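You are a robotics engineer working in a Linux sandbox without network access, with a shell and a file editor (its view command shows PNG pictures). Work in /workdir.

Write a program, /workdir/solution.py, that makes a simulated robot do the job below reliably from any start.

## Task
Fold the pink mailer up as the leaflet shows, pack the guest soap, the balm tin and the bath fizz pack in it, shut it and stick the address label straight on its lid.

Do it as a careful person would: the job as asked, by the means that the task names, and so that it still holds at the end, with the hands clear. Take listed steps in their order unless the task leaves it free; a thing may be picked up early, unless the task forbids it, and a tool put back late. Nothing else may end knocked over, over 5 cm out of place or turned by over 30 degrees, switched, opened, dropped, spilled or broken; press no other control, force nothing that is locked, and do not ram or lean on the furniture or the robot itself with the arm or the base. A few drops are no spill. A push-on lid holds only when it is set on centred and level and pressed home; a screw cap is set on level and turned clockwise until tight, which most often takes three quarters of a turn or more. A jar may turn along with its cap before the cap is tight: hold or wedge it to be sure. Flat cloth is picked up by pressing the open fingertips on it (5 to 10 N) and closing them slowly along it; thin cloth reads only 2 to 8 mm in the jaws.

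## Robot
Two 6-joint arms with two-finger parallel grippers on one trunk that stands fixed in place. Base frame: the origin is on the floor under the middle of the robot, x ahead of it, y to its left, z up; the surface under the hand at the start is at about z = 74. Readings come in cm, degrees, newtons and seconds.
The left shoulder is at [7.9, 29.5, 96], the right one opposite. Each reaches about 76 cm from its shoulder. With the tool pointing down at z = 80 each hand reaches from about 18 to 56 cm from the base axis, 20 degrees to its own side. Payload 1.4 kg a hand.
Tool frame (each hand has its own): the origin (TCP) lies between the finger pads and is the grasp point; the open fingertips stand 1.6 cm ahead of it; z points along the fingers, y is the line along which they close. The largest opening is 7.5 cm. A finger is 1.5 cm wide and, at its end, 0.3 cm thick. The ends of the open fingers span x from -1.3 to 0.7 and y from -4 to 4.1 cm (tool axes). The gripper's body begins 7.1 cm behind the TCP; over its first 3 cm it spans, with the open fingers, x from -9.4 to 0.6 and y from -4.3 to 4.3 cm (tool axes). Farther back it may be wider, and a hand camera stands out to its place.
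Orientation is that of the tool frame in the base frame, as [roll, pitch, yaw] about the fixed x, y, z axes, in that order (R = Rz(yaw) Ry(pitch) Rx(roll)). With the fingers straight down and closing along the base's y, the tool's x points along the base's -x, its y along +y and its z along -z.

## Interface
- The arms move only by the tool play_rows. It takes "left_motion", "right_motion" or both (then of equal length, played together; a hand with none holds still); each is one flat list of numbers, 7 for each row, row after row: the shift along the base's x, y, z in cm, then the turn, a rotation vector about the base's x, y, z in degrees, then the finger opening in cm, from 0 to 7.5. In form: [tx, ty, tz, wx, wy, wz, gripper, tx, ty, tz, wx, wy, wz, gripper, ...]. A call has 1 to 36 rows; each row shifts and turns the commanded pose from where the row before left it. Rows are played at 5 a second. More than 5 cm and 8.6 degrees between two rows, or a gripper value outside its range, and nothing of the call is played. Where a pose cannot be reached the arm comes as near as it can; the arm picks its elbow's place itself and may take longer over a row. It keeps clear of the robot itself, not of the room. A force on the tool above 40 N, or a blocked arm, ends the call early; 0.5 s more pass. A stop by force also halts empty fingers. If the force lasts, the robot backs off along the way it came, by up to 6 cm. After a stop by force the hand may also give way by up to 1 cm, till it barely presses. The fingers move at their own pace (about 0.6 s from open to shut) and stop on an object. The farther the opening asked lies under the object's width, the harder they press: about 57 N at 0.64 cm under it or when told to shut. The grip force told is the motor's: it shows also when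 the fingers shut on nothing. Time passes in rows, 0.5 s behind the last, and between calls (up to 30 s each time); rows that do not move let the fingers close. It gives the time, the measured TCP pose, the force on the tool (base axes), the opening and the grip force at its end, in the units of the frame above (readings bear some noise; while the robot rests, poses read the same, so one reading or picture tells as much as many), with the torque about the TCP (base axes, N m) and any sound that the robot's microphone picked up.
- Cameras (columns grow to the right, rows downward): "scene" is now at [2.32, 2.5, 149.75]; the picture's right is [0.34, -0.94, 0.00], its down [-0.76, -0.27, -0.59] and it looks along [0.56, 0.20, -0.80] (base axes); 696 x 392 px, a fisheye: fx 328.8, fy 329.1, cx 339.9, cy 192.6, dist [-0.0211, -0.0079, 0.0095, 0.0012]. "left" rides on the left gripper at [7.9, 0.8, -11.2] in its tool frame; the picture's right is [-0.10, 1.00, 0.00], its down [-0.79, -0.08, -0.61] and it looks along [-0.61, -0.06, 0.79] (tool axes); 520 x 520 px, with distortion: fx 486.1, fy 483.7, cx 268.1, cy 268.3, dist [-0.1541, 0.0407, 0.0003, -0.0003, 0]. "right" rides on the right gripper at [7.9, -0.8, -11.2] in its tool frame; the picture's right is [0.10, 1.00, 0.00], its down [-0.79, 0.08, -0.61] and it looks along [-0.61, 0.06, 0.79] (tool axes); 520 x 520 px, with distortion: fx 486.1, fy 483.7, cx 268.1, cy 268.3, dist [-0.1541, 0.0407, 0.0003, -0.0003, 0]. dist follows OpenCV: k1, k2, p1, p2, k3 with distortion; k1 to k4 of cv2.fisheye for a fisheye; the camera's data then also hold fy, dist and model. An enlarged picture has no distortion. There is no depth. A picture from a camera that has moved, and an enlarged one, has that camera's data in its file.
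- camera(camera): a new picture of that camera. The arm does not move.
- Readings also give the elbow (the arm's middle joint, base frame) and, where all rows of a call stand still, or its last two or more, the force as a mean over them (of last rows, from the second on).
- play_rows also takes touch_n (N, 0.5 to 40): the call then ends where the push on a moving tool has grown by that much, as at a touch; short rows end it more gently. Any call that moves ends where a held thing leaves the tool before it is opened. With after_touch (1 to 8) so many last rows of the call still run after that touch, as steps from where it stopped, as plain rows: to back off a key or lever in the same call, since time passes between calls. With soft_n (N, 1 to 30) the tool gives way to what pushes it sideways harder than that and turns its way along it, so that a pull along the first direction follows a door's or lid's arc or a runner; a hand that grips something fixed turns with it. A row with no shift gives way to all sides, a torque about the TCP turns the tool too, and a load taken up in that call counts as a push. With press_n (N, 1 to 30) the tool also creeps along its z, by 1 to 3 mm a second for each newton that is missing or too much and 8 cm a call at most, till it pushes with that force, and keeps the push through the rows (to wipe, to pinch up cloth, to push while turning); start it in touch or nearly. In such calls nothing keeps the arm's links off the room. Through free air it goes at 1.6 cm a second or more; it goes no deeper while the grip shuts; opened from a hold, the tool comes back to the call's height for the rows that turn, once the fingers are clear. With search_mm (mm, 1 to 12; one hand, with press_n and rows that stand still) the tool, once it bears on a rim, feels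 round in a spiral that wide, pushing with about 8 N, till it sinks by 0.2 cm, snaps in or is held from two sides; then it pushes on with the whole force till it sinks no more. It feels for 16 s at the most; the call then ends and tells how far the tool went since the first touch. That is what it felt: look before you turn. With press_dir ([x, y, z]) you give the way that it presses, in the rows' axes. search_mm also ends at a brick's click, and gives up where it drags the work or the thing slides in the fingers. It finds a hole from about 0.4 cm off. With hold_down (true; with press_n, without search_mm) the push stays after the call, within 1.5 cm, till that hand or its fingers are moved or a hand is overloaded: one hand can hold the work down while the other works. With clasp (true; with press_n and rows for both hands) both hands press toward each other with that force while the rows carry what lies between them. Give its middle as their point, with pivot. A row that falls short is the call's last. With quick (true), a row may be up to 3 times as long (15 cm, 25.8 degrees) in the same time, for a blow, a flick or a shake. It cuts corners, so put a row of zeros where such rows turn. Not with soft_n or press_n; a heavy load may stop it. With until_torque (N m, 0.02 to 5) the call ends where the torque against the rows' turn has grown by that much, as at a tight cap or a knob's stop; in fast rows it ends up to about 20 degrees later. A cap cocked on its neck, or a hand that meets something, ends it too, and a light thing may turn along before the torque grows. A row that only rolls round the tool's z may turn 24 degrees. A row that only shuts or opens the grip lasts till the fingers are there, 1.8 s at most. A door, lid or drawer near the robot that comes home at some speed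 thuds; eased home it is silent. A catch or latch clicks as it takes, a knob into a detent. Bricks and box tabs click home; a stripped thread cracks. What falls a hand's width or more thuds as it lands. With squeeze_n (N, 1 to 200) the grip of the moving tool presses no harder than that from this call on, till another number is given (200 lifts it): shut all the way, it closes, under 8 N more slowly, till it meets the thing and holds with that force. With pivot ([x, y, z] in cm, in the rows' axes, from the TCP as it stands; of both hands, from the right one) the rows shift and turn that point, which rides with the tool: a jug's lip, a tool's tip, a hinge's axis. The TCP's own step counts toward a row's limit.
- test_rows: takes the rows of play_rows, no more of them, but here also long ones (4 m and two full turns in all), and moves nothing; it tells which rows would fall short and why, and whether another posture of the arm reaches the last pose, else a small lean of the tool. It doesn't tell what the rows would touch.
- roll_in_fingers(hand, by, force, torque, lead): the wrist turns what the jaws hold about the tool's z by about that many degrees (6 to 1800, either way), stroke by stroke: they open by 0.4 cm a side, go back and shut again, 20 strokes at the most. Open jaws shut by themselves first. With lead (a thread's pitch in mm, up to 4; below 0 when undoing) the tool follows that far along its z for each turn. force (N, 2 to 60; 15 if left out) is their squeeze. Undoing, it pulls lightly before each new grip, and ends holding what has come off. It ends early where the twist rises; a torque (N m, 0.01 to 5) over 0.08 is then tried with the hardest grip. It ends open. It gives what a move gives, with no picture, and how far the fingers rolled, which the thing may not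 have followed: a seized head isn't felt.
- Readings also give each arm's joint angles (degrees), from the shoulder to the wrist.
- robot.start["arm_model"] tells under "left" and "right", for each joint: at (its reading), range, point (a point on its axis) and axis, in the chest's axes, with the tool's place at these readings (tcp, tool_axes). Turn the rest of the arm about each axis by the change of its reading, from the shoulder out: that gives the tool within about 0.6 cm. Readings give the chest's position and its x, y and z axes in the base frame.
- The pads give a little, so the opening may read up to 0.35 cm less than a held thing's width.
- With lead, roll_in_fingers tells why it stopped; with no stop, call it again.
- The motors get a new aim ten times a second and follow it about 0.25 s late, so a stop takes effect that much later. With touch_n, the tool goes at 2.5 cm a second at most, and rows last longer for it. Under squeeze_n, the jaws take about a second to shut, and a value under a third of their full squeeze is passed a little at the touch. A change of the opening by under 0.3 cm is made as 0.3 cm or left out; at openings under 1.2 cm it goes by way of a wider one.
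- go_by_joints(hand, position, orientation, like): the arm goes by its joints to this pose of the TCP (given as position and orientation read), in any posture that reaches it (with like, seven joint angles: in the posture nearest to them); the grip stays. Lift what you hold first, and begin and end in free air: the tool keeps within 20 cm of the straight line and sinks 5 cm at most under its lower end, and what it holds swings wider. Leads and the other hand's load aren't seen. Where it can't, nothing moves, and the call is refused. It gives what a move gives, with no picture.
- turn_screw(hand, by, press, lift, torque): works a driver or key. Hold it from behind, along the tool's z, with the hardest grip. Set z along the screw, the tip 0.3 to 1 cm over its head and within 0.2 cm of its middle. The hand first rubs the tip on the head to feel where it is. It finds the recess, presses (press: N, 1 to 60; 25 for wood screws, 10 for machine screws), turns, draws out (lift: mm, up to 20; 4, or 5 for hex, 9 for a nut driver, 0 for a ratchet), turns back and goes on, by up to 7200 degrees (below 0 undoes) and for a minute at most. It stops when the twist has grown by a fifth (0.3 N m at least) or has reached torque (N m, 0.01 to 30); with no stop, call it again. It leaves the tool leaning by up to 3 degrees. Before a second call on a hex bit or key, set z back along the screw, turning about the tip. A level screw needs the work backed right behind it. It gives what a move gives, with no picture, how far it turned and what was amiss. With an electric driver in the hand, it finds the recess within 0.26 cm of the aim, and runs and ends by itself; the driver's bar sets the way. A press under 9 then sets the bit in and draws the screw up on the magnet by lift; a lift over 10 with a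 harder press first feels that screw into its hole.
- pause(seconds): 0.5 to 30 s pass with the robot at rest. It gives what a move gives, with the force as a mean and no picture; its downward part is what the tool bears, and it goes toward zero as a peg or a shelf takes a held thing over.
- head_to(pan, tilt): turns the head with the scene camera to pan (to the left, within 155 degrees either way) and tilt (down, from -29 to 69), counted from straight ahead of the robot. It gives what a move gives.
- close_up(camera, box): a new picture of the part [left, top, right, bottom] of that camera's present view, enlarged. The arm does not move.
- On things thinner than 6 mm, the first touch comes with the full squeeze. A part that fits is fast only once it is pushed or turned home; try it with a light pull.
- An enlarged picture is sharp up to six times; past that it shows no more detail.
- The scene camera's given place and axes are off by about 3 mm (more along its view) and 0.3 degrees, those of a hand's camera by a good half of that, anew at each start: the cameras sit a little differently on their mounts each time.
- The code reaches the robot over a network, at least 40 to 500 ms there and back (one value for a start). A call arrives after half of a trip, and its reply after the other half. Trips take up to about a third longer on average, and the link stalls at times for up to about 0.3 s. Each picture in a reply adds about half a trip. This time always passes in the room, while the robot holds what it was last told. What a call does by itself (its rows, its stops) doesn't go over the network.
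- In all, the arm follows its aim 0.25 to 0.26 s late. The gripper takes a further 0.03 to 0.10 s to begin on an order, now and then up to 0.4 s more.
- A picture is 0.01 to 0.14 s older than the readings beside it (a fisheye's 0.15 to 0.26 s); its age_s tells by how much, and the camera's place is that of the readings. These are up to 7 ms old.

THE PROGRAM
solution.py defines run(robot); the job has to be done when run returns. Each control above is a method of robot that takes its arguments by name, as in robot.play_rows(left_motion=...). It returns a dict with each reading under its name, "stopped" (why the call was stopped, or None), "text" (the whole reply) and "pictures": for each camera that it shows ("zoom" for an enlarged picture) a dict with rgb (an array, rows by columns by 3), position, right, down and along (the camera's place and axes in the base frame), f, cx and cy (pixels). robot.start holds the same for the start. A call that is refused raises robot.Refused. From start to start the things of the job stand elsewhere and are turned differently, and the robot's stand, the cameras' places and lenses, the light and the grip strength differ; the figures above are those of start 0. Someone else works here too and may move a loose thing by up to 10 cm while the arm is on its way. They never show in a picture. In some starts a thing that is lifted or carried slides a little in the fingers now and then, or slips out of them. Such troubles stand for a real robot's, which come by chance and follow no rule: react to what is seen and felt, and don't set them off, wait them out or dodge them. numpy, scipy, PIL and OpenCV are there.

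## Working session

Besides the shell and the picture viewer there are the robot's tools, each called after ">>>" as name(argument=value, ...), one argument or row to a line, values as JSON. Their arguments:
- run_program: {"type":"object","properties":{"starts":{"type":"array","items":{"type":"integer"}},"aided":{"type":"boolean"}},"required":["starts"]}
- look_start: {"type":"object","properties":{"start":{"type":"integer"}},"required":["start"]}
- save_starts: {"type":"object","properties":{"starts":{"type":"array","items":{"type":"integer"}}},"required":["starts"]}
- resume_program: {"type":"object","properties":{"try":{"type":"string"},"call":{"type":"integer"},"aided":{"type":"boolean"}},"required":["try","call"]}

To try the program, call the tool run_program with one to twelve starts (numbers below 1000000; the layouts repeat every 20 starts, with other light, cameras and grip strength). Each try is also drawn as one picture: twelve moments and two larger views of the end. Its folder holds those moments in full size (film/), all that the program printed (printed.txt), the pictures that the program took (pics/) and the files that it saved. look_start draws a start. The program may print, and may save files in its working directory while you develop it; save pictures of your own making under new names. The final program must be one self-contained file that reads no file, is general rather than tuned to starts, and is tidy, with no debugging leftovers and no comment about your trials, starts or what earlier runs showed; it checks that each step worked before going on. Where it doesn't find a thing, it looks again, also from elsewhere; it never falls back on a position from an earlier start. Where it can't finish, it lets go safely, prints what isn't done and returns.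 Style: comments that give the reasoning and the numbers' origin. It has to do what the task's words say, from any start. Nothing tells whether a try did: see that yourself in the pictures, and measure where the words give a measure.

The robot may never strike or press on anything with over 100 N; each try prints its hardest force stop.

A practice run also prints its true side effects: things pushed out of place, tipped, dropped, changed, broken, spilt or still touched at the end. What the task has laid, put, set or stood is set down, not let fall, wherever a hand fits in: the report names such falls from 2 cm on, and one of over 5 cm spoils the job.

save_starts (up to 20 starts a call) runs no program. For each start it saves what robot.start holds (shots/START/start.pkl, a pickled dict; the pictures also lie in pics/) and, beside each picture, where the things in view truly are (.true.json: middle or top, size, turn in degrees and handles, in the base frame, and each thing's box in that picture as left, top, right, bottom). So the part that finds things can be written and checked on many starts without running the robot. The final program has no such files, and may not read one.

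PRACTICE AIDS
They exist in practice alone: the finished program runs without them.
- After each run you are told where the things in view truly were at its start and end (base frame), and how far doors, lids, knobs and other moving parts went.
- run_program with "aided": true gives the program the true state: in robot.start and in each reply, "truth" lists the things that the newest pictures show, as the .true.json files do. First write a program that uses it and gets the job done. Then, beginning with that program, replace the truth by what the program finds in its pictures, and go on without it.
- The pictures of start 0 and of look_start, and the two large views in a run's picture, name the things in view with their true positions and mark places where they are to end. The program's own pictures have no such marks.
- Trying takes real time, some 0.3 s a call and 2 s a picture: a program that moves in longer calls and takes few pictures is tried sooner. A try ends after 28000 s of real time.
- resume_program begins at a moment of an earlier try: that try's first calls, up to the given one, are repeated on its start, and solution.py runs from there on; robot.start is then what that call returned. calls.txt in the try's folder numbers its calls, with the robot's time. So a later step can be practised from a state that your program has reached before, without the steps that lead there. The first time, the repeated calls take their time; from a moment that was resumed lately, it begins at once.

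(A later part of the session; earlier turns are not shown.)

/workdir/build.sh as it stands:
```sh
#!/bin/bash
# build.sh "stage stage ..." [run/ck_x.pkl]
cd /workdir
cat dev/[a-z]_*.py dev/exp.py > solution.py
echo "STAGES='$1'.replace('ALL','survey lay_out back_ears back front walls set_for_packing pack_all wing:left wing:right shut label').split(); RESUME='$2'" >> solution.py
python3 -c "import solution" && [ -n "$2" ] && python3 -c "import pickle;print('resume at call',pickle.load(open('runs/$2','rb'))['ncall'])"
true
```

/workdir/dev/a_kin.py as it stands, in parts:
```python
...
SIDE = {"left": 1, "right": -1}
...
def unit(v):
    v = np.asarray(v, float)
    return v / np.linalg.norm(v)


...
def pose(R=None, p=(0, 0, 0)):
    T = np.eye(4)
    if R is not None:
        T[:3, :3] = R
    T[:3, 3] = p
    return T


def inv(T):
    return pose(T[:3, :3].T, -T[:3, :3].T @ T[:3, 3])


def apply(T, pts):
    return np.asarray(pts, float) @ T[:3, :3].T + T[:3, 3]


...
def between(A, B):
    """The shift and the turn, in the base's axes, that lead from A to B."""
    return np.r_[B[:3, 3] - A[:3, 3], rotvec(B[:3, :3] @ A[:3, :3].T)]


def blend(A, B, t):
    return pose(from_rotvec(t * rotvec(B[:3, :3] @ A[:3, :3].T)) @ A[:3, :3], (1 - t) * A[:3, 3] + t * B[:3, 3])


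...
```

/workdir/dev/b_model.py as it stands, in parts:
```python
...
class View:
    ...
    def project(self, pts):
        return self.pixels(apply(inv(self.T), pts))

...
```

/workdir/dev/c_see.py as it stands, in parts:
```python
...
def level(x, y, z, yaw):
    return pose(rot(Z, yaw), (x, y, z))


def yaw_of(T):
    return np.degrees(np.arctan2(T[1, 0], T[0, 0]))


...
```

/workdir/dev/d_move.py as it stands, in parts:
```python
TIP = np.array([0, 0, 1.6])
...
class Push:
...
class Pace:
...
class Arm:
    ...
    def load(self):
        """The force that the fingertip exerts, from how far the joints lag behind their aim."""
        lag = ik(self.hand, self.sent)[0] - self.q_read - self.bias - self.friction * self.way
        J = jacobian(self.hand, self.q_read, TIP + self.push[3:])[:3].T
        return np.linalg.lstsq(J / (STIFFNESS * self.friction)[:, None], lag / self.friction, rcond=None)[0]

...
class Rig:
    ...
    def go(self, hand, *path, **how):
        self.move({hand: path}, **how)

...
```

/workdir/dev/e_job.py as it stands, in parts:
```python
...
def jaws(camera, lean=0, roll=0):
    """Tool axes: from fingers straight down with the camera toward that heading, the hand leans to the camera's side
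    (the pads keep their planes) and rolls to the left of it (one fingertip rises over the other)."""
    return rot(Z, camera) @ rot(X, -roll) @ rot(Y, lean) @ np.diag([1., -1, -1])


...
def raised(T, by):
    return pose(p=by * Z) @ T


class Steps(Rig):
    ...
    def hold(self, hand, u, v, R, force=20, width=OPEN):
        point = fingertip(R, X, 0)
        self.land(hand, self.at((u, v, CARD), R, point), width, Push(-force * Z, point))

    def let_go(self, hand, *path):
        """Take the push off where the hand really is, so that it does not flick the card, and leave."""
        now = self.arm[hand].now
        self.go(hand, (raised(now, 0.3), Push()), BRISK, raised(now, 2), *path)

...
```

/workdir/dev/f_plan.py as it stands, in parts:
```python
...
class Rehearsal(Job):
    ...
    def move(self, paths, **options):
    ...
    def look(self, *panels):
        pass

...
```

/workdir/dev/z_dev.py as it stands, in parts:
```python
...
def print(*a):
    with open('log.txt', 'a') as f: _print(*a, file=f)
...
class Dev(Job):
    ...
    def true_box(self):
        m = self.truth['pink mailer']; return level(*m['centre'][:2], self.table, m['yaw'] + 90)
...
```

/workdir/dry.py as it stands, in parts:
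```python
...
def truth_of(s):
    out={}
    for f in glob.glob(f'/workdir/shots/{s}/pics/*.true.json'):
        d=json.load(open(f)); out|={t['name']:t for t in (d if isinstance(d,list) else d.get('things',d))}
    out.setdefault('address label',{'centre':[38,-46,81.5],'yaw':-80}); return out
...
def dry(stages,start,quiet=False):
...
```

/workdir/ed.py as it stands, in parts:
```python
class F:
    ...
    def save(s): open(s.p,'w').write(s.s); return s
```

```bash
cd /workdir && cat dry.py; ls runs/096_start2 runs/096_start2/film; sed -n 14,60p runs/096_start2/log.txt | cut -c1-200
```

```text
"""dry.py "stages" [x y yaw ...] : reach and clearances without the simulator"""
import sys,glob
src=''.join(open(f).read() for f in sorted(glob.glob('/workdir/dev/[a-z]_*.py'))+['/workdir/dev/exp.py'])
exec(src)
print=_print
class R0: start=pickle.load(open('/workdir/shots/5/start.pkl','rb'))
class Dry(Dev):
    dry=True
    def call(self,name,**kw):
        self.ncall+=1
        if name=='play_rows': self.t+=.7+len(kw.get('left_motion',kw.get('right_motion')))/35
        for a in self.arm.values(): a.q_read=a.q; a.width=6.7 if a.grip==0 and a.push[2]<-10 else a.grip
        return {'stopped':None,'text':''}
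    def snap(self,*a,**k): pass
    def look(self,*a,**k): pass
    def find(self,name): return self.told(name)
    confirm=find
    def zoom(self,*a): pass
    def overview(self,*a): pass
    def show(self,*a,**k): pass
def truth_of(s):
    out={}
    for f in glob.glob(f'/workdir/shots/{s}/pics/*.true.json'):
        d=json.load(open(f)); out|={t['name']:t for t in (d if isinstance(d,list) else d.get('things',d))}
    out.setdefault('address label',{'centre':[38,-46,81.5],'yaw':-80}); return out
ALL="survey lay_out back_ears back front walls set_for_packing pack_all wing:left wing:right shut label"
def dry(stages,start,quiet=False):
    j=Dry(R0); j.park(*HANDS); j.truth=truth_of(start); j.box=j.true_box(); j.fix=np.zeros(3); stages=stages.replace('ALL',ALL)
    if CK: j.load('/workdir/runs/'+CK)
    j.worst.clear(); out=[]
    for st in stages.split():
        name,*args=st.split(':')
        try: globals()[name](j,*args) if name.startswith('x_') else getattr(j,name)(*args)
        except Failed as e: out.append(f'{st} FAILED {e}'); break
        out.append(f'{st} t={j.t:.0f} '+' '.join(f'{k}={v[0]}{v[1]}@{v[2]}' for k,v in j.worst.items() if v[0]<{'joint':10,'cmd hands':2,'hands':2.5,'table':2,'card':1,'stuff':2}.get(k,4.5))); j.worst.clear()
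    print(start,'\n   '.join(out[-1:] if quiet else out))
CK=None
if __name__=='__main__':
    if sys.argv[-1].endswith('.pkl'): CK=sys.argv.pop()
    for k in sys.argv[2:] or [11]: dry(sys.argv[1],int(k),len(sys.argv)>3)
runs/096_start2:
arms.pkl
calls.txt
ck_calibrate.pkl
ck_survey.pkl
ck_x_v.pkl
film
film.png
log.txt
pics
printed.txt
solution.py
truths.jsonl

runs/096_start2/film:
00_0s.png
01_6s.png
02_21s.png
03_43s.png
04_60s.png
05_78s.png
06_91s.png
07_109s.png
08_126s.png
09_149s.png
10_170s.png
11_187s.png
== x_v done: call 31 t 88.1
35 @ 045 box[-0.1 -0.3 0.2] -1/0
== survey done: call 42 t 90.7
43 l[-0.4 -0.3 0.4] e[-0.4 -0.3 0.1] r[ 0 0 -1] f[ 0.6 0.4 -7.7] w5.6/0 box[-0.1 -0.3 0.1] -0/0
44 l[-11.7 4.8 0.6] e[ 1.7 -1. 0.3] r[-2 -3 0] f[-1.9 0.2 -8.2] w5.6/0 box[-6. 2.5 0.2] -5/0
45 l[-13.8 5.7 0.6] e[ 1.7 -1. 0.3] r[-2 -3 1] f[-2.1 0.3 -7.5] w5.6/0 box[-7.3 2.9 0.2] -6/0
46 l[-13.9 5.8 0.6] e[ 1.6 -0.8 0.3] r[-2 -3 1] f[-2.1 0.4 -6.6] w5.6/0
47 l[-0.1 -0.7 9. ] e[0.3 0. 0.3] r[ 0 -1 0] f[-0.6 -0.2 0. ] w5.6/0 box[ 6.6 -2.7 0.2] -3/0
48 l[-7. 45.9 22.6] e[-0. -0.1 0.2] r[1 0 0] f[-0.2 0.3 1.6] w5.6/0
49 @ 062 box[ 6.6 -2.7 0.2] -3/0
50 l[-0.2 -0.2 0.4] e[-0.2 -0.2 0.1] r[0 0 0] f[ 0.4 0.3 -7.9] w5.6/0 box[-0.1 -0.3 0.1] 0/0
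51 l[-5.3 1.3 0.6] e[ 1.6 -0.7 0.3] r[-2 -3 0] f[-1.7 0. -7.8] w5.6/0 box[-2.3 0.3 0.2] -1/0
52 l[-6.8 1.7 0.6] e[ 1.7 -0.9 0.3] r[-2 -3 1] f[-1.9 0. -8.2] w5.6/0 box[-3.3 0.6 0.2] -2/0
53 l[-6.9 1.7 0.6] e[ 1.8 -0.9 0.3] r[-2 -3 1] f[-2. 0.1 -8. ] w5.6/0
54 l[ 0.4 -0.8 9. ] e[0.4 0. 0.2] r[ 0 -1 0] f[-0.8 -0.1 0.5] w5.6/0 box[ 3.6 -1.6 0.2] -5/0
55 l[-7. 45.9 22.6] e[ 0. -0.1 0.2] r[0 0 0] f[-0.2 0.2 -0. ] w5.6/0
56 @ 071 box[ 3.6 -1.6 0.2] -5/0
57 l[-0. -0.3 0.4] e[-0. -0.3 0.1] r[ 0 0 -1] f[ 0.2 0.4 -7.5] w5.6/0 box[-0.1 -0.3 0.1] 0/0
58 l[-2.1 0.3 0.5] e[ 1.7 -0.7 0.3] r[-2 -3 0] f[-2.3 0.2 -6.2] w5.6/0 box[-1.3 -0. 0.1] 0/0
59 l[-3.8 0.6 0.6] e[ 1.7 -0.7 0.3] r[-2 -3 1] f[-2.1 0.1 -7.1] w5.6/0 box[-2.4 0.3 0.2] -1/0
60 l[-3.8 0.6 0.6] e[ 1.7 -0.7 0.3] r[-2 -3 1] f[-2. 0.1 -7.1] w5.6/0
61 l[ 0.4 -0.9 9. ] e[0.4 0. 0.3] r[-1 -1 0] f[-1. 0.2 1.5] w5.6/0 box[ 1.3 -0.8 0.2] -6/0
62 l[-6.9 46. 22.6] e[ 0.1 -0. 0.2] r[1 0 0] f[-0.3 0.1 -0.3] w5.6/0
63 @ 080 box[ 1.3 -0.8 0.2] -6/0
64 l[ 0.1 -0.3 0.4] e[ 0.1 -0.3 0.2] r[0 0 0] f[ 0.1 0.3 -7.6] w5.6/0 box[-0.1 -0.3 0.1] 0/0
65 l[-0.3 -0.1 0.5] e[ 1.2 -0.4 0.2] r[-1 -2 0] f[-1.2 -0.3 -8.4] w5.6/0
66 l[-0.9 0. 0.6] e[ 1.7 -0.4 0.3] r[-1 -3 1] f[-2.1 -0.3 -7.3] w5.6/0 box[-0.6 -0.3 0.1] 0/0
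67 l[-1.3 0. 0.6] e[ 1.7 -0.5 0.3] r[-2 -3 1] f[-2.2 -0.1 -6.5] w5.6/0 box[-0.9 -0.3 0.1] 0/0
68 l[ 0.5 -0.8 9. ] e[0.3 0.1 0.2] r[-1 -1 0] f[-1.1 0.4 2.2] w5.6/0 box[ 0.5 -0.7 0.1] -6/0
69 l[-7.1 45.9 22.5] e[-0.1 -0.1 0.1] r[0 0 0] f[-0.1 0.2 1.6] w5.6/0
70 @ 089 box[ 0.5 -0.7 0.1] -6/0
iler out", self.drag, place)
    ~~~~~~~~~~^^^^^^^^^^^^^^^^^^^^^^^^^^^^^^^^^^^^^^^^^^^^^^^^^^^^^^^^^^^^^^^^^^^^^^^^^^^^^^
  File "solution.py", line 1125, in until
    raise Failed("could not " + what)
<run_path>.Failed: could not lay the mailer out

71 @fail 090 box[-0.1 -0.3 0.1] 0/0
```

View /workdir/runs/096_start2/film.png

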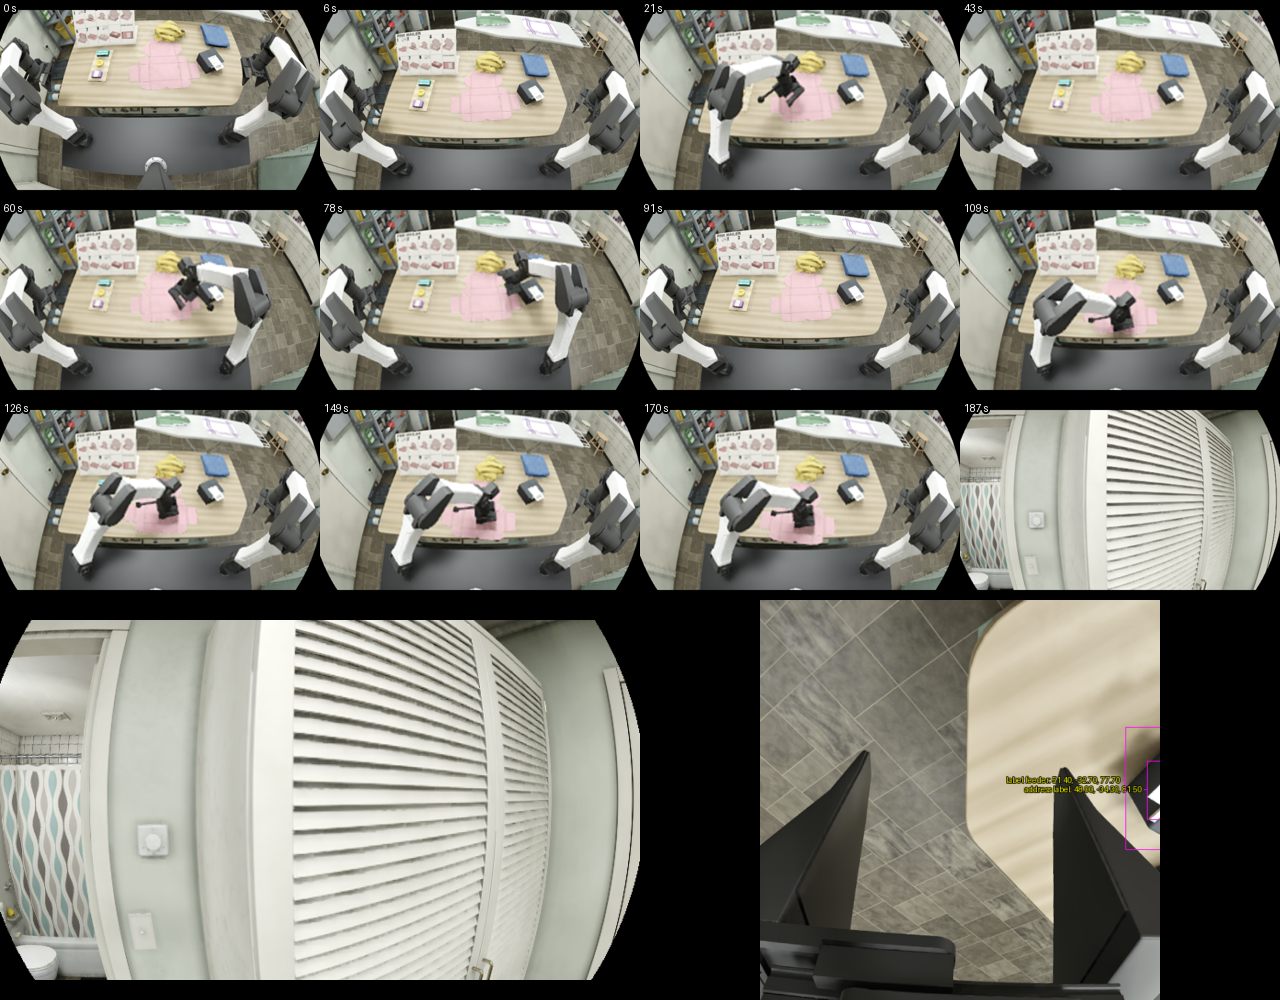

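```bash
cd /workdir && cat runs/096_start2/printed.txt | tail -20; python3 - <<'E'
from PIL import Image
import glob
fs=sorted(glob.glob('runs/096_start2/film/*.png'))
ims=[Image.open(f) for f in fs]
print(ims[0].size)
W,H=ims[1].size
out=Image.new('RGB',(4*330,2*250))
for k,i in enumerate([1,2,3,5,6,7,8,10]):
    c=ims[i].crop((int(W*.42),int(H*.2),int(W*.66),int(H*.52))).resize((330,250),Image.LANCZOS)
    out.paste(c,((k%4)*330,(k//4)*250))
out.save('pics/m.png')
E
```

```text
(640, 400)
```

View /workdir/pics/m.png

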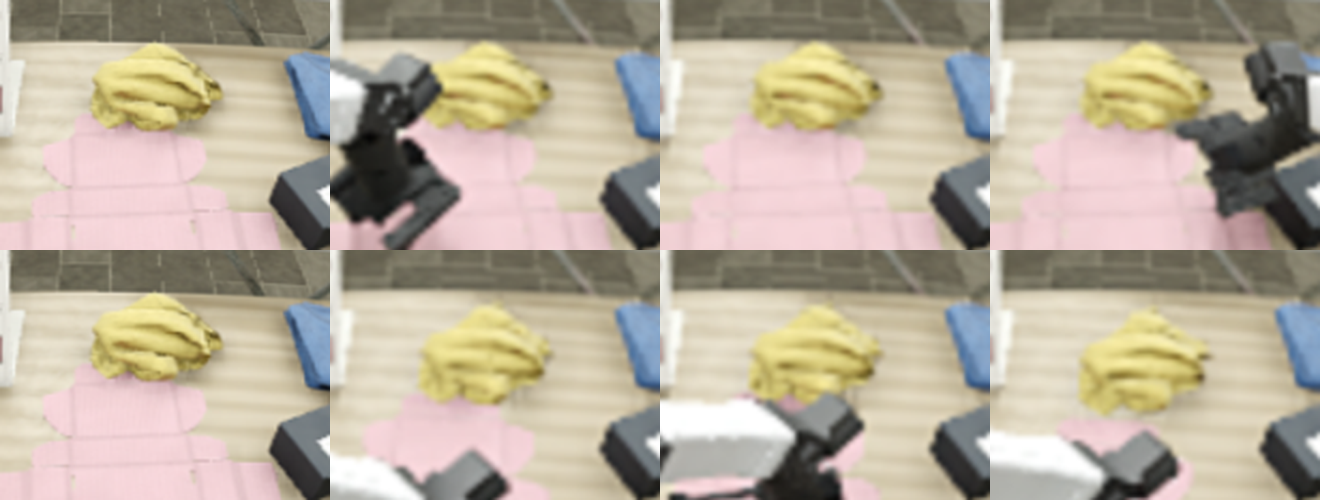

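```bash
cd /workdir && for s in 8 19 0; do echo "## $s"; grep -A7 'survey done' runs/096_start$s/log.txt | cut -c1-150; done; cat > /tmp/a.py <<'E'
import sys
sys.argv=['x']; exec(open('/workdir/dry.py').read().split("if __name__")[0])
from PIL import Image, ImageDraw
out=Image.new('RGB',(5*260,4*220))
for s in range(20):
    st=pickle.load(open(f'/workdir/shots/{s}/start.pkl','rb'))
    v=View(st['pictures']['scene']); t=truth_of(s)['pink mailer']
    B=level(*t['centre'][:2],74,t['yaw']+90)
    c=v.project(apply(B,(25,0,0)))
    im=Image.fromarray(v.rgb.astype(np.uint8)).crop((int(c[0]-52),int(c[1]-44),int(c[0]+52),int(c[1]+44))).resize((260,220),Image.LANCZOS)
    ImageDraw.Draw(im).text((3,3),str(s),fill=(255,0,0))
    out.paste(im,((s%5)*260,(s//5)*220))
out.save('/workdir/pics/m.png')
E
python3 /tmp/a.py
```

```text
## 8
== survey done: call 42 t 78.9
43 l[-0. -0.2 0.3] e[-0. -0.2 0. ] r[0 0 0] f[-0.1 0.4 -7.7] w5.7/0
44 l[-8.3 -7.2 0.6] e[2. 1.8 0.3] r[ 3 -4 1] f[-3.7 -2.9 -9.3] w5.6/0 box[-5.6 -4.3 0.2] 1/0
45 l[-10.5 -8.9 0.6] e[1.9 2. 0.3] r[ 4 -4 1] f[ -3.2 -3.1 -11. ] w5.6/0 box[-7.1 -5.4 0.2] 1/0
46 l[-10.6 -8.9 0.6] e[1.7 2.3 0.3] r[ 5 -4 1] f[ -2.9 -3.1 -11.1] w5.6/0
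47 l[ 0.1 -0.5 8.6] e[ 0.3 0.1 -0.1] r[0 0 0] f[-0.5 -0.3 0.5] w5.7/0 box[2.4 4.1 0.2] 12/0
48 l[-7. 46. 22.6] e[-0. 0. 0.2] r[0 0 0] f[-0.2 0.1 -0.8] w5.7/0
49 @ 061 box[2.4 4.1 0.2] 12/0
## 19
== survey done: call 42 t 85.0
43 l[-0.1 -0.2 0.2] e[-0.1 -0.2 -0. ] r[ 0 0 -1] f[ 0.1 0.5 -7.3] w5.4/1 box[-0.5 0.1 0.1] 0/0
44 l[-8.3 -0.1 0.3] e[1.7 0. 0. ] r[-1 -3 0] f[-2.2 -0.2 -5. ] w5.4/0 box[-5.1 0. 0.2] 1/0
45 l[-10.2 -0.4 0.2] e[ 1.5 -0.1 -0. ] r[ 0 -3 1] f[-1.7 -0.1 -6. ] w5.4/0 box[-6.6 -0.6 0.3] -2/2
46 l[-10.3 -0.4 0.2] e[ 1.2 -0.2 -0. ] r[ 0 -3 1] f[-1.4 0.3 -6.3] w5.4/0
47 l[-0.1 -0.7 8.4] e[ 0.3 0.1 -0.1] r[0 0 1] f[-0.9 0.3 2.1] w5.4/0 box[ 3. -1.7 0.2] -22/0
48 l[-6.8 45.8 22.4] e[ 0.2 -0.2 0. ] r[0 0 0] f[-0.6 0.4 -0.4] w5.4/0
49 @ 063 box[ 3. -1.7 0.2] -22/0
## 0
== survey done: call 42 t 82.0
43 r[0. 0.3 0.4] e[0. 0.3 0.2] r[0 0 0] f[ 0.3 -0.3 -8.9] w5.6/0 box[-0.4 0. 0.1] 0/0
44 r[-2.1 3.9 0.7] e[ 0.9 -3.5 0.4] r[-8 -2 -1] f[ -2. 5.1 -12.6] w5.6/0 box[-2. 2.9 0.1] -1/0
45 r[-3.4 6.8 0.7] e[ 0.6 -4.6 0.4] r[-9 -1 -1] f[ -2. 5.7 -13. ] w5.6/0 box[-3.1 5.4 0.1] -2/0
46 r[-3.6 7.5 0.6] e[ 0.1 -5. 0.4] r[-10 1 -1] f[ -1.4 6. -13.2] w5.6/0 box[-3.4 5.9 0.1] -2/0
47 r[-0.1 0.6 8.6] e[ 0.4 -0. -0.1] r[0 0 0] f[-0.5 0.3 0.2] w5.6/0 box[-0.4 -1.5 0.1] -4/0
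48 r[ -7. -46.2 22.5] e[ 0. -0.2 0. ] r[0 0 0] f[ 0.1 0.3 -0.5] w5.6/0
49 @ 062 box[-0.4 -1.5 0.1] -4/0
```

View /workdir/pics/m.png

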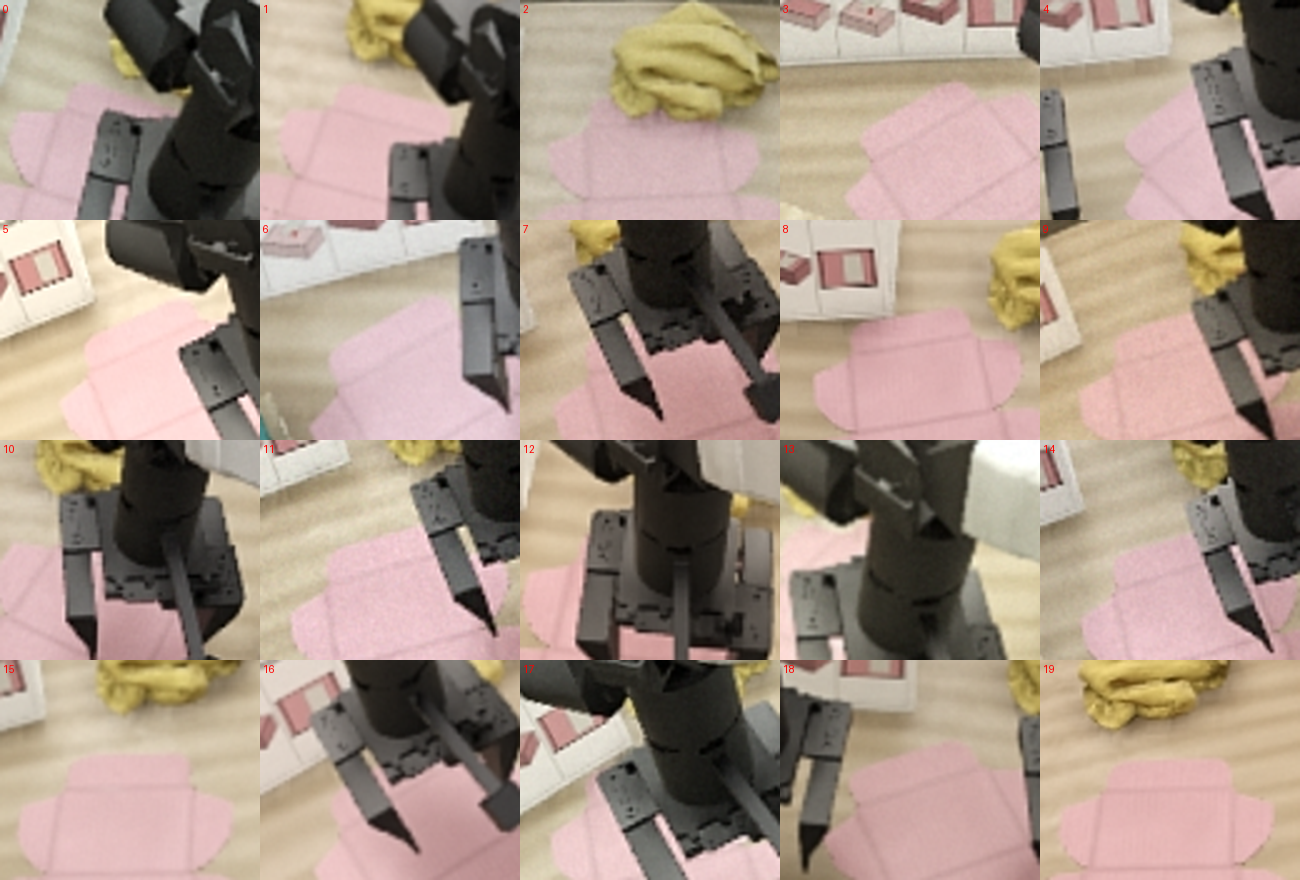

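```bash
cd /workdir && cat >> dev/exp.py <<'E'
def x_eff(j):
    hand='left'; arm=j.arm[hand]; k=0
    for lean,width,force,speed,d in ((0,5.5,8,6,(0,1)),(30,5.5,8,6,(0,1)),(15,5.5,4,6,(0,-1)),(15,0,8,6,(0,-1)),(15,5.5,16,6,(0,1)),(15,5.5,8,2,(0,-1)),(15,5.5,8,20,(0,1)),(45,5.5,8,6,(-1,0))):
        j.hold(hand,0,0,jaws(90-yaw_of(j.box),lean),force,width)
        P=TIP+arm.push[3:]
        a=apply(arm.now,P); b=np.array(j.truth['pink mailer']['centre'])
        d=np.r_[d,0]
        j.go(hand,Pace(speed),(pose(p=5*d)@arm.goal,Push(-force*Z+0.38*force*d,P)),rest=2)
        print('EFF',lean,width,force,speed,(apply(arm.now,P)-a).round(1),(j.truth['pink mailer']['centre']-b).round(1),arm.load().round(1),between(arm.goal,arm.now)[3:].round())
        j.let_go(hand,raised(arm.now,4)); j.look()
def x_two(j,x,y,yaw,v=17,force=8):
    goal=level(float(x),float(y),j.table,float(yaw)); force=float(force)
    for hand,s in SIDE.items(): j.hold(hand,0,s*float(v),jaws(s*130-yaw_of(j.box)/2,25),force,3)
    P={h:TIP+a.push[3:] for h,a in j.arm.items()}
    a0={h:apply(a.now,P[h]) for h,a in j.arm.items()}; B0=j.true_box()
    M=goal@inv(j.box)
    j.move({h:[(blend(j.box,goal,t)@inv(j.box)@a.goal,Push(-force*Z+0.38*force*unit(apply(M,a0[h])-a0[h]),P[h])) for t in (.25,.5,.75,1)] for h,a in j.arm.items()},rest=2)
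    for h,a in j.arm.items(): print('TWO',h,(apply(a.now,P[h])-a0[h]).round(1),(apply(j.true_box()@inv(B0),a0[h])-a0[h]).round(1),a.load().round(1))
    for h,a in j.arm.items(): j.let_go(h,raised(a.now,6))
    j.look(); print(j.box[:2,3],yaw_of(j.box))
E
./B "x_eff x_park x_two:35:0:0 x_two:35:0:15:11.5" 096_start19/ck_survey.pkl 2>&1 | grep -v -E 'EFF|TWO'
```

```text
[41.4  -3.35] -20.0
[41.4  -3.35] -20.0
11 x_eff t=148 joint=9.0[3]@43
   x_park t=155 
   x_two:35:0:0 t=175 cmd trunk=3.8[9]@70
   x_two:35:0:15:11.5 t=190 cmd trunk=-0.8[9]@75 trunk=1.6[9]@76
resume at call 42
```

```bash
cd /workdir && ./build.sh "x_eff x_park x_two:38:0:0 x_two:39:0:-15:11.5" 096_start19/ck_survey.pkl
```

```text
resume at call 42
```

>>> resume_program(
  try="096_start19",
  call=42,
  aided=true,
)

```text
start 19: the program ran to its end; ended at 203 s after 47 calls; force stops 0; side effects: none; picture: runs/097_start19/film.png
truly, at the start (base frame, cm): pink mailer middle [41.0, -3.1, 74.1], turned -110.0 degrees; guest soap middle [62.8, 35.9, 75.9], turned 119.0 degrees; pink mailer inside top [41.4, -3.2, 74.3], turned -110.0 degrees; balm tin middle [55.9, 32.2, 75.8], turned 119.0 degrees; bath fizz pack middle [49.1, 28.4, 76.0], turned 119.0 degrees; address label middle [44.6, -40.4, 81.5], turned -69.0 degrees; label feeder middle [48.2, -39.1, 77.7], turned -69.0 degrees; pink mailer right inner wall middle [35.1, -19.4, 74.1], turned to 0.0 degrees (shut 90.0, open 0.0); pink mailer right wall top middle [36.1, -16.7, 74.1], turned to 0.0 degrees (shut 90.0, open 0.0); pink mailer right outer wall middle [37.1, -13.9, 74.1], turned to -0.0 degrees (shut 90.0, open 0.0); pink mailer right back ear middle [44.9, -16.2, 74.1], turned to 0.0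 degrees (shut 90.0, open 0.0); pink mailer right front ear middle [29.6, -10.6, 74.1], turned to -0.0 degrees (shut 90.0, open 0.0); pink mailer right lid wing middle [53.3, -17.7, 74.1], turned to 0.0 degrees (shut 90.0, open 0.0)
truly, at the end (base frame, cm): pink mailer middle [38.2, 0.0, 74.2], turned -101.0 degrees; guest soap middle [62.8, 35.9, 75.9], turned 119.0 degrees; pink mailer inside top [38.6, 0.0, 74.3], turned -101.0 degrees; bath fizz pack middle [49.1, 28.4, 76.0], turned 119.0 degrees; pink mailer left outer wall middle [40.5, 11.3, 74.2], turned to -0.0 degrees (shut 90.0, open 0.0); pink mailer right outer wall middle [35.9, -11.2, 74.2], turned to -0.0 degrees (shut 90.0, open 0.0); pink mailer left wall top middle [41.1, 14.2, 74.2], turned to 0.1 degrees (shut 90.0, open 0.0); pink mailer right wall top middle [35.4, -14.2, 74.2], turned to 0.1 degrees (shut 90.0, open 0.0); pink mailer left inner wall middle [41.7, 17.1, 74.2], turned to 0.0 degrees (shut 90.0, open 0.0); pink mailer right inner wall middle [34.8, -17.0, 74.2], turned to 0.1 degrees (shut 90.0, open 0.0); pink mailer left back ear middle [48.4, 9.2, 74.2], turned to 0.1 degrees (shut 90.0, open 0.0); pink mailer right front ear middle [28.0, -9.1, 74.2], turned to 0.1 degrees (shut 90.0, open 0.0); pink mailer right back ear middle [44.1, -12.3, 74.2], turned to 0.1 degrees (shut 90.0, open 0.0); pink mailer left front ear middle [32.4, 12.4, 74.2], turned to 0.0 degrees (shut 90.0, open 0.0); pink mailer front wall middle [30.1, 1.7, 74.2], turned to 0.1 degrees (shut 90.0, open 0.0); pink mailer back wall middle [46.4, -1.6, 74.2], turned to -0.0 degrees (shut 90.0, open 0.0)
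truly, parts that move: pink mailer right inner wall turns from 90 (shut) to 0 (open) degrees: 0 at the start, 0 to 0.1 on the way, 0.1 at the end; pink mailer right wall top turns from 90 (shut) to 0 (open) degrees: 0 at the start, -0.1 to 0.1 on the way, 0.1 at the end; pink mailer right outer wall turns from 90 (shut) to 0 (open) degrees: -0 at the start, -0 to -0 on the way, -0 at the end; pink mailer right back ear turns from 90 (shut) to 0 (open) degrees: 0 at the start, 0 to 0.1 on the way, 0.1 at the end; pink mailer right front ear turns from 90 (shut) to 0 (open) degrees: -0 at the start, -0 to 0.1 on the way, 0.1 at the end; pink mailer right lid wing turns from 90 (shut) to 0 (open) degrees: 0 at the start, 0 to 0 on the way, 0 at the end; pink mailer left front ear turns from 90 (shut) to 0 (open) degrees: -0 at the start, -0 to -0 on the way, 0 at the end; pink mailer front wall turns from 90 (shut) to 0 (open) degrees: 0 at the start, 0 to 0.1 on the way, 0.1 at the end
```

```bash
cd /workdir && grep -E 'EFF|TWO|^\[|!!|Fail' runs/097*/log.txt
```

```text
EFF 0 5.5 8 6 [ 0.   4.  -0.1] [0.1 2.4 0. ] [ 0.8  4.5 -7.8] [-2.  0. -1.]
EFF 30 5.5 8 6 [ 0.2  4.6 -0.1] [0.2 2.4 0. ] [ 0.1  4.3 -6.8] [-1.  0. -0.]
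EFF 15 5.5 4 6 [ 0.3 -4.1 -0.1] [ 0.2 -2.3  0. ] [-0.5 -2.5 -2.8] [ 2. -0.  0.]
EFF 15 0 8 6 [-0.  -3.5 -0. ] [ 0.1 -2.4  0. ] [ 0.1 -4.3 -8.1] [2. 0. 0.]
EFF 15 5.5 16 6 [-0.   4.4 -0.1] [0.1 2.6 0.1] [  0.4   7.4 -13.5] [-2.  0. -1.]
EFF 15 5.5 8 2 [ 0.1 -3.9  0. ] [ 0.2 -2.7  0. ] [-0.1 -4.3 -7.5] [2. 0. 1.]
EFF 15 5.5 8 20 [-0.2  4.7 -0.1] [0.  2.5 0. ] [ 0.7  3.8 -8.1] [-1.  1. -1.]
EFF 45 5.5 8 6 [-5.   0.4 -0. ] [-2.9  0.1  0. ] [ -2.7  -1.5 -10. ] [0. 1. 1.]
TWO left [-7.6  1.8 -0.1] [-4.3  1.5  0. ] [-3.1  1.3 -5.4]
TWO right [ 4.8 -1.1 -0.1] [ 3.6 -0.3  0. ] [ 2.6 -1.  -6.4]
[38.7   0.05] -7.0
TWO left [ 1.3 -0.1 -0. ] [ 0.8 -0.4  0. ] [ 3.1 -0.2 -6.3]
TWO right [-1.6 -0.  -0.1] [-0.8 -0.1  0. ] [-3.6  0.6 -7.2]
[38.6  -0.25] -11.0
```

```bash
cd /workdir && awk '/== front done/{f=1} f' runs/096_start0/log.txt | sed -E "s/ r\[[-0-9 ]+\] f/ f/; s/ (L[FB]e|R[FB]e)[=~]-?[0-9]+//g" | cut -c1-200 | head -64
```

```text
== front done: call 147 t 336.3
148 l[5.2 8.3 3.7] e[-0. -0.1 -0.2] f[0.2 0.4 2.1] w3.5/0 box[-0.4 0.1 0.2] 0/0 B=34 F=73
149 l[5.3 8.3 3.9] e[ 0.1 -0.2 0. ] f[-0. 0.2 -0.4] w0.2/57 box[-0.4 -0.4 0.2] 0/0 B=34 F=73
150 l[ 6.1 10.2 2.9] e[-0.3 0.3 -0.3] f[-1.2 0.2 2.4] w0.2/57 box[3.1 1.7 0.3] 0/2 B=85 F=73
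151 l[1.9 8.3 3.5] e[-0.1 0. -0. ] f[ 3. -0.3 -14.2] w0.2/57 box[-0.4 -0.2 0.1] -1/0 B=88 F=73
152 @ 183 box[-0.4 -0.2 0.1] -1/0 B=88 F=73
153 r[-7.8 -9.9 10.2] e[0.2 0.1 0.2] f[-0.1 -0. -0.5] w0.0/44 box[ 0. -0. 0.1] 2/0 B=88 F=85
154 r[ -0.7 -22.1 2.2] e[-0.4 -0.1 -0.3] f[0.1 0.2 0. ] w0.0/44 box[ 0. -0. 0.1] 2/0 B=88 F=85
155 l[1.9 9.1 3.5] e[ 0. 0.1 -0. ] f[ 3.9 -1.3 -14.8] w0.2/57 box[ 0. -0. 1.3] 2/7 B=88 F~85 Lo=7
156 r[ -0.8 -19.9 0.8] e[-0.5 -1.6 -0.9] f[ 2.7 5.3 -4.5] w0.0/44 box[0.1 0.1 1.3] 3/7 B=88 F~85 Lo=7
157 l[2.4 9. 3.5] e[0.5 0.5 0. ] f[-3.5 -0.2 -4.7] w0.2/57 r[ -0.5 -18.9 1.1] e[-0.2 -0.9 -0.6] r[-2 1 -2] f[-0.2 3.1 1.4] w0.0/44 box[0.6 0.6 0.2] 2/0 B=88 F~85 Ri=7 Ro=10 Rt=8
158 r[ -0.3 -18.6 1.8] e[ 0. -1.3 -0.4] f[ 1.2 4.8 -1.2] w0.0/44 box[0.3 0.4 0.1] 3/0 B=88 F~85 Ri=13 Ro=8 Rt=14
159 r[ 0.4 -15.1 4.9] e[0.7 0.4 0.7] f[-3.1 -0.4 4.5] w0.0/44 box[0.4 0.4 0.1] 4/0 B=88 F~85 Ri=22 Ro=14 Rt=40
160 r[ 0.3 -12.3 7.2] e[0.6 0.6 0.7] f[-0.5 0.9 -0.5] w1.8/0 box[0.4 0.4 0.1] 4/0 B~88 F~85 Ri=19 Ro=40 Rt=44
161 r[ 0.1 -8.4 8.6] e[0.4 1.2 0.8] f[-2.5 -2.3 3. ] w4.0/0 box[0.4 0.4 0.1] 4/0 B~88 F~85 Ri=16 Ro=72 Rt=38
162 r[ 0.1 -5.2 8. ] e[0.4 0.6 0.6] f[-0.6 0.2 -1.3] w5.2/0 box[0.4 0.4 0.1] 4/0 B~88 F~85 Ri=17 Ro=90 Rt=41
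163 r[ 0. -4.5 5.3] e[0.3 0.2 0.3] f[-0.3 0.4 -2.9] w4.9/0 box[0.4 0.4 0.1] 4/0 B~88 F~85 Ri=21 Ro=90 Rt=77
164 r[-0.3 -4.8 2.8] e[ 0. 0.4 -0. ] f[-1.2 -1.4 -2.2] w3.9/1 box[0.4 0.4 0.1] 4/0 B~88 F=86 Ri=37 Ro=90 Rt=98
165 r[-0.8 -5.8 0.4] e[-0.5 0.4 -0.7] f[-0.5 -1.8 -2.2] w2.9/1 box[0.3 0.4 0.1] 3/0 B~88 F=86 Ri=60 Ro=90 Rt=98
166 r[-0.9 -8.2 0.5] e[-0.6 0.3 -0.5] f[ 1.2 -0.7 -0.9] w0.8/57 box[0.2 0.5 0.1] 2/0 B~88 F~86 Ri=111 Ro=90 Rt=69
167 r[-0.5 -7.9 5.6] e[-0.5 0.3 0.1] f[ 1.1 -0.3 -13.4] w0.0/40 box[-0. 0.5 0.1] 2/0 B~88 F~86 Ri=68 Ro=49 Rt=53
168 r[ 0.2 -7.7 7.9] e[ 0.2 0.2 -0.1] f[-0.8 -0.4 0.7] w0.0/39 box[-0. 0.5 0.1] 2/0 B~88 F~86 Ri=61 Ro=49 Rt=51
169 @ 201 box[-0. 0.5 0.1] 2/0 B~88 F~86 Ri=61 Ro=49 Rt=51
170 r[ 1.1 -9.2 3.4] e[ 0.7 -0.7 1.9] f[ 6.7 3.3 -13.4] w0.2/57 box[ 0.3 -0.2 0.1] 4/0 B~88 F~86 Ri=84 Ro=4 Rt=75
171 r[ 0.5 -9.1 4.4] e[ 0.5 -0.6 1.6] f[ 6.7 3.1 -24.8] w0.2/57 box[ 0.3 -0.2 0.1] 4/0 B~88 F~86 Ri=84 Ro=5 Rt=75
172 @ 205 box[ 0.3 -0.2 0.1] 4/0 B~88 F~86 Ri=84 Ro=5 Rt=75
173 l[2.7 8.6 8.4] e[ 0.6 -0. 0.2] f[-1.1 -0.2 0.7] w4.0/0 box[-0.3 0.2 0.1] 0/0 B~88 F~86 Ri=84 Ro=5 Rt=75
174 l[-0.7 22. 1.7] e[-0.4 -0. -0.8] f[-2.6 2.1 5. ] w0.0/44 box[-0.3 0.2 0.1] 0/0 B=89 F=90 Ri=84 Ro=5 Rt=75
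175 r[-0.8 -9.3 4.3] e[ 0.4 -0.8 1.4] f[ 9.8 4.4 -28.7] w0.2/57 box[-0.4 0.1 1. ] 0/5 B~89 F=90 Ri=84 Ro=6 Rt=75
176 l[-0.4 19.8 0.4] e[-0.1 1.5 -1.3] f[-1.4 -2.1 2.9] w0.0/44 box[-0. 0.2 1. ] -1/6 B~89 F=89 Ri=74 Ro=12 Rt=62
177 l[ 0. 19.5 0.7] e[ 0.3 1.5 -1. ] f[-1.5 -3.9 1.9] w0.0/44 r[-0.3 -8.7 4.4] e[ 1. -0.6 1.6] r[-1 -2 -1] f[ 1.7 2.3 -16.2] w0.2/57 box[0.5 0.1 0.1] -1/0 B~89 F=90 Li=6 Lo=7 Lt=7 Ri=61 Ro=18 Rt=51
178 l[ 0.2 18.9 1.6] e[ 0.5 1.6 -0.6] f[ 0.7 -5.4 -1.4] w0.0/44 box[ 0.2 -0. 0.1] -2/0 B~89 F=89 Li=11 Lo=7 Lt=12 Ri=61 Ro=18 Rt=51
179 l[ 1. 15.1 5.1] e[ 1.3 -0.4 0.9] f[-4. 0.3 5.2] w0.0/44 box[ 0.3 -0. 0.1] -2/0 B~89 F~89 Li=22 Lo=18 Lt=39 Ri=61 Ro=18 Rt=51
180 l[ 0.8 11.5 8. ] e[ 1.1 -1. 1.2] f[-1.8 0.2 -0.1] w2.0/0 box[ 0.3 -0. 0.1] -2/0 B~89 F~89 Li=15 Lo=55 Lt=33 Ri=61 Ro=18 Rt=51
181 l[0.4 7.3 8.6] e[ 0.7 -1.1 0.7] f[-0.3 -0.7 -2.3] w4.5/0 box[ 0.3 -0. 0.1] -2/0 B~89 F~89 Li=15 Lo=82 Lt=33 Ri=61 Ro=18 Rt=51
182 l[0.3 4.8 6.8] e[ 0.6 -0.3 0.1] f[-2.1 0.8 0.3] w5.1/0 box[ 0.3 -0. 0.1] -2/0 B~89 F~89 Li=21 Lo=90 Lt=53 Ri=61 Ro=18 Rt=51
183 l[-0.2 4.7 3.8] e[ 0.1 -0. -0.4] f[-2. 1.3 0.9] w4.5/0 box[ 0.3 -0. 0.1] -2/0 B~89 F~89 Li=20 Lo=87 Lt=96 Ri=61 Ro=18 Rt=51
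184 l[-0.5 6. 0.7] e[-0.2 -0. -0.7] f[-1.6 1.5 -1.1] w2.9/2 box[ 0.3 -0. 0.1] -2/0 B~89 F~89 Li=58 Lo=90 Lt=99 Ri=61 Ro=18 Rt=51
185 l[-0.5 6.1 0.5] e[-0.2 -0.1 -0.6] f[-1.3 1.5 -0.9] w2.9/2 box[ 0.3 -0. 0.1] -2/0 B~89 F~89 Li=59 Lo=90 Lt=99 Ri=61 Ro=18 Rt=51
186 l[-0.4 8.6 0.4] e[-0.1 0.1 -0.6] f[-0.7 0.3 0.7] w0.9/44 box[ 0.3 -0. 0.1] -2/0 B~89 F~89 Li=109 Lo=90 Lt=72 Ri=61 Ro=18 Rt=51
   !! 187 ['heard: click, click']
187 l[-0.5 8.5 5.4] e[-0.5 -0. -0.2] f[ 1.6 0.1 -13.6] w0.0/44 box[ 0.3 -0. 0.1] -2/0 B~89 F~89 Li=93 Lo=90 Lt=86 Ri=61 Ro=18 Rt=51
188 l[0.3 8.3 7.8] e[ 0.3 -0.2 0.1] f[-0.9 0.4 0.6] w0.0/44 box[ 0.3 -0. 0.1] -2/0 B~89 F~89 Li=93 Lo=90 Lt=86 Ri=61 Ro=18 Rt=51
189 @ 223 box[ 0.3 -0. 0.1] -2/0 B~89 F~89 Li=93 Lo=90 Lt=86 Ri=61 Ro=18 Rt=51
== walls done: call 189 t 409.2
190 l[-16.1 46.5 22.4] e[ 0.2 -0.1 -0. ] f[-0.6 0.3 0.9] w0.0/44 box[-0.4 0.1 0.1] -0/0 B=89 F=89 Li=93 Lo~90 Lt~86 Ri=61 Ro=18 Rt=51
191 r[ -3.1 -11.4 4.4] e[1.5 0.9 1.6] f[ 0.9 0.3 -15.4] w0.2/57 box[-3.5 -1.6 0.5] 7/2 B=89 F=89 Li=93 Lo~90 Lt~86 Ri=60 Ro=17 Rt=50
192 @ 226 box[-1.7 2.6 0.5] 10/2 B=89 F=89 Li=93 Lo~90 Lt~86 Ri=60 Ro=17 Rt=50
193 r[-0.3 -9.9 9.2] e[ 0.3 -0.1 0.1] f[-2.9 0.1 3.2] w4.0/0 box[-0.4 -0.3 0.1] 2/0 B=89 F=90 Li~93 Lo~90 Lt~86 Ri=55 Ro=17 Rt=44
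194 r[-23.4 -41.3 22.8] e[-0.2 -0.2 0.4] f[ 0.4 0.6 -2.9] w4.0/0 box[-0.4 -0.3 0.1] 2/0 B~89 F~90 Li~93 Lo~90 Lt~86 Ri=55 Ro=17 Rt=44
195 @ 229 box[-0.4 -0.3 0.1] 2/0 B~89 F~90 Li~93 Lo~90 Lt~86 Ri=55 Ro=17 Rt=44
== set_for_packing done: call 195 t 422.3
   best 0.6 (180, 0, 0) {'bath fizz pack': 0.2}
197 l[13.7 42.4 4.5] e[-0.1 -0.3 -0.4] f[ 0.2 0.9 -1. ] w7.5/0 box[-0.3 0.1 0.1] 0/0 B~89 F~90 Li=93 Lo=90 Lt=86 Ri=55 Ro~17 Rt~44
200 l[13.8 42.7 3.3] e[ 0. -0. 1.6] f[ 2.7 2.9 -8.2] w7.5/0
201 l[15.2 43.2 3.3] e[1.4 0.5 1.6] f[ 0.4 2.3 -10.1] w0.0/36
202 l[14.3 42.6 8.9] e[ 0.5 -0.1 0.2] f[ 0.1 2.1 -6. ] w0.0/36
203 @ 238 box[-0.3 0.1 0.1] 0/0 B~89 F~90 Li=93 Lo=90 Lt=86 Ri=55 Ro~17 Rt~44
   route left 14.0 -1.7
204 l[ 2.1 -2.2 1. ] e[-0.3 0. -0.2] f[ 0.7 -0.2 -1.1] w0.0/36 box[-0.3 0.1 0.1] 0/0 B=89 F=90 Li=93 Lo=90 Lt~86 Ri=55 Ro=17 Rt~44
205 l[ 2.3 -2.3 8.9] e[ 0.2 -0.1 -0.2] f[-0.5 0.1 0.9] w6.7/0 box[-0.2 -1.5 0.1] -1/0 B=89 F=90 Li=93 Lo~90 Lt=86 Ri~55 Ro~17 Rt~44
206 l[-5.2 50.1 22.4] e[ 0.2 0. -0. ] f[-0.3 0. 0. ] w6.7/0 box[-0.2 -1.5 0.1] -1/0 B~89 F~90 Li~93 Lo~90 Lt~86 Ri=55 Ro=17 Rt=44
208 l[10.7 28.1 4.5] e[-0.3 0.1 -0.3] f[-0.7 0. 2. ] w7.3/0 box[-0.2 -1.5 0.1] -1/0 B=89 F~90 Li=93 Lo=90 Lt=86 Ri~55 Ro~17 Rt~44
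211 l[11. 27.9 1.3] e[ 0. 0. -0.3] f[-1.1 0.2 2.6] w7.3/0
```

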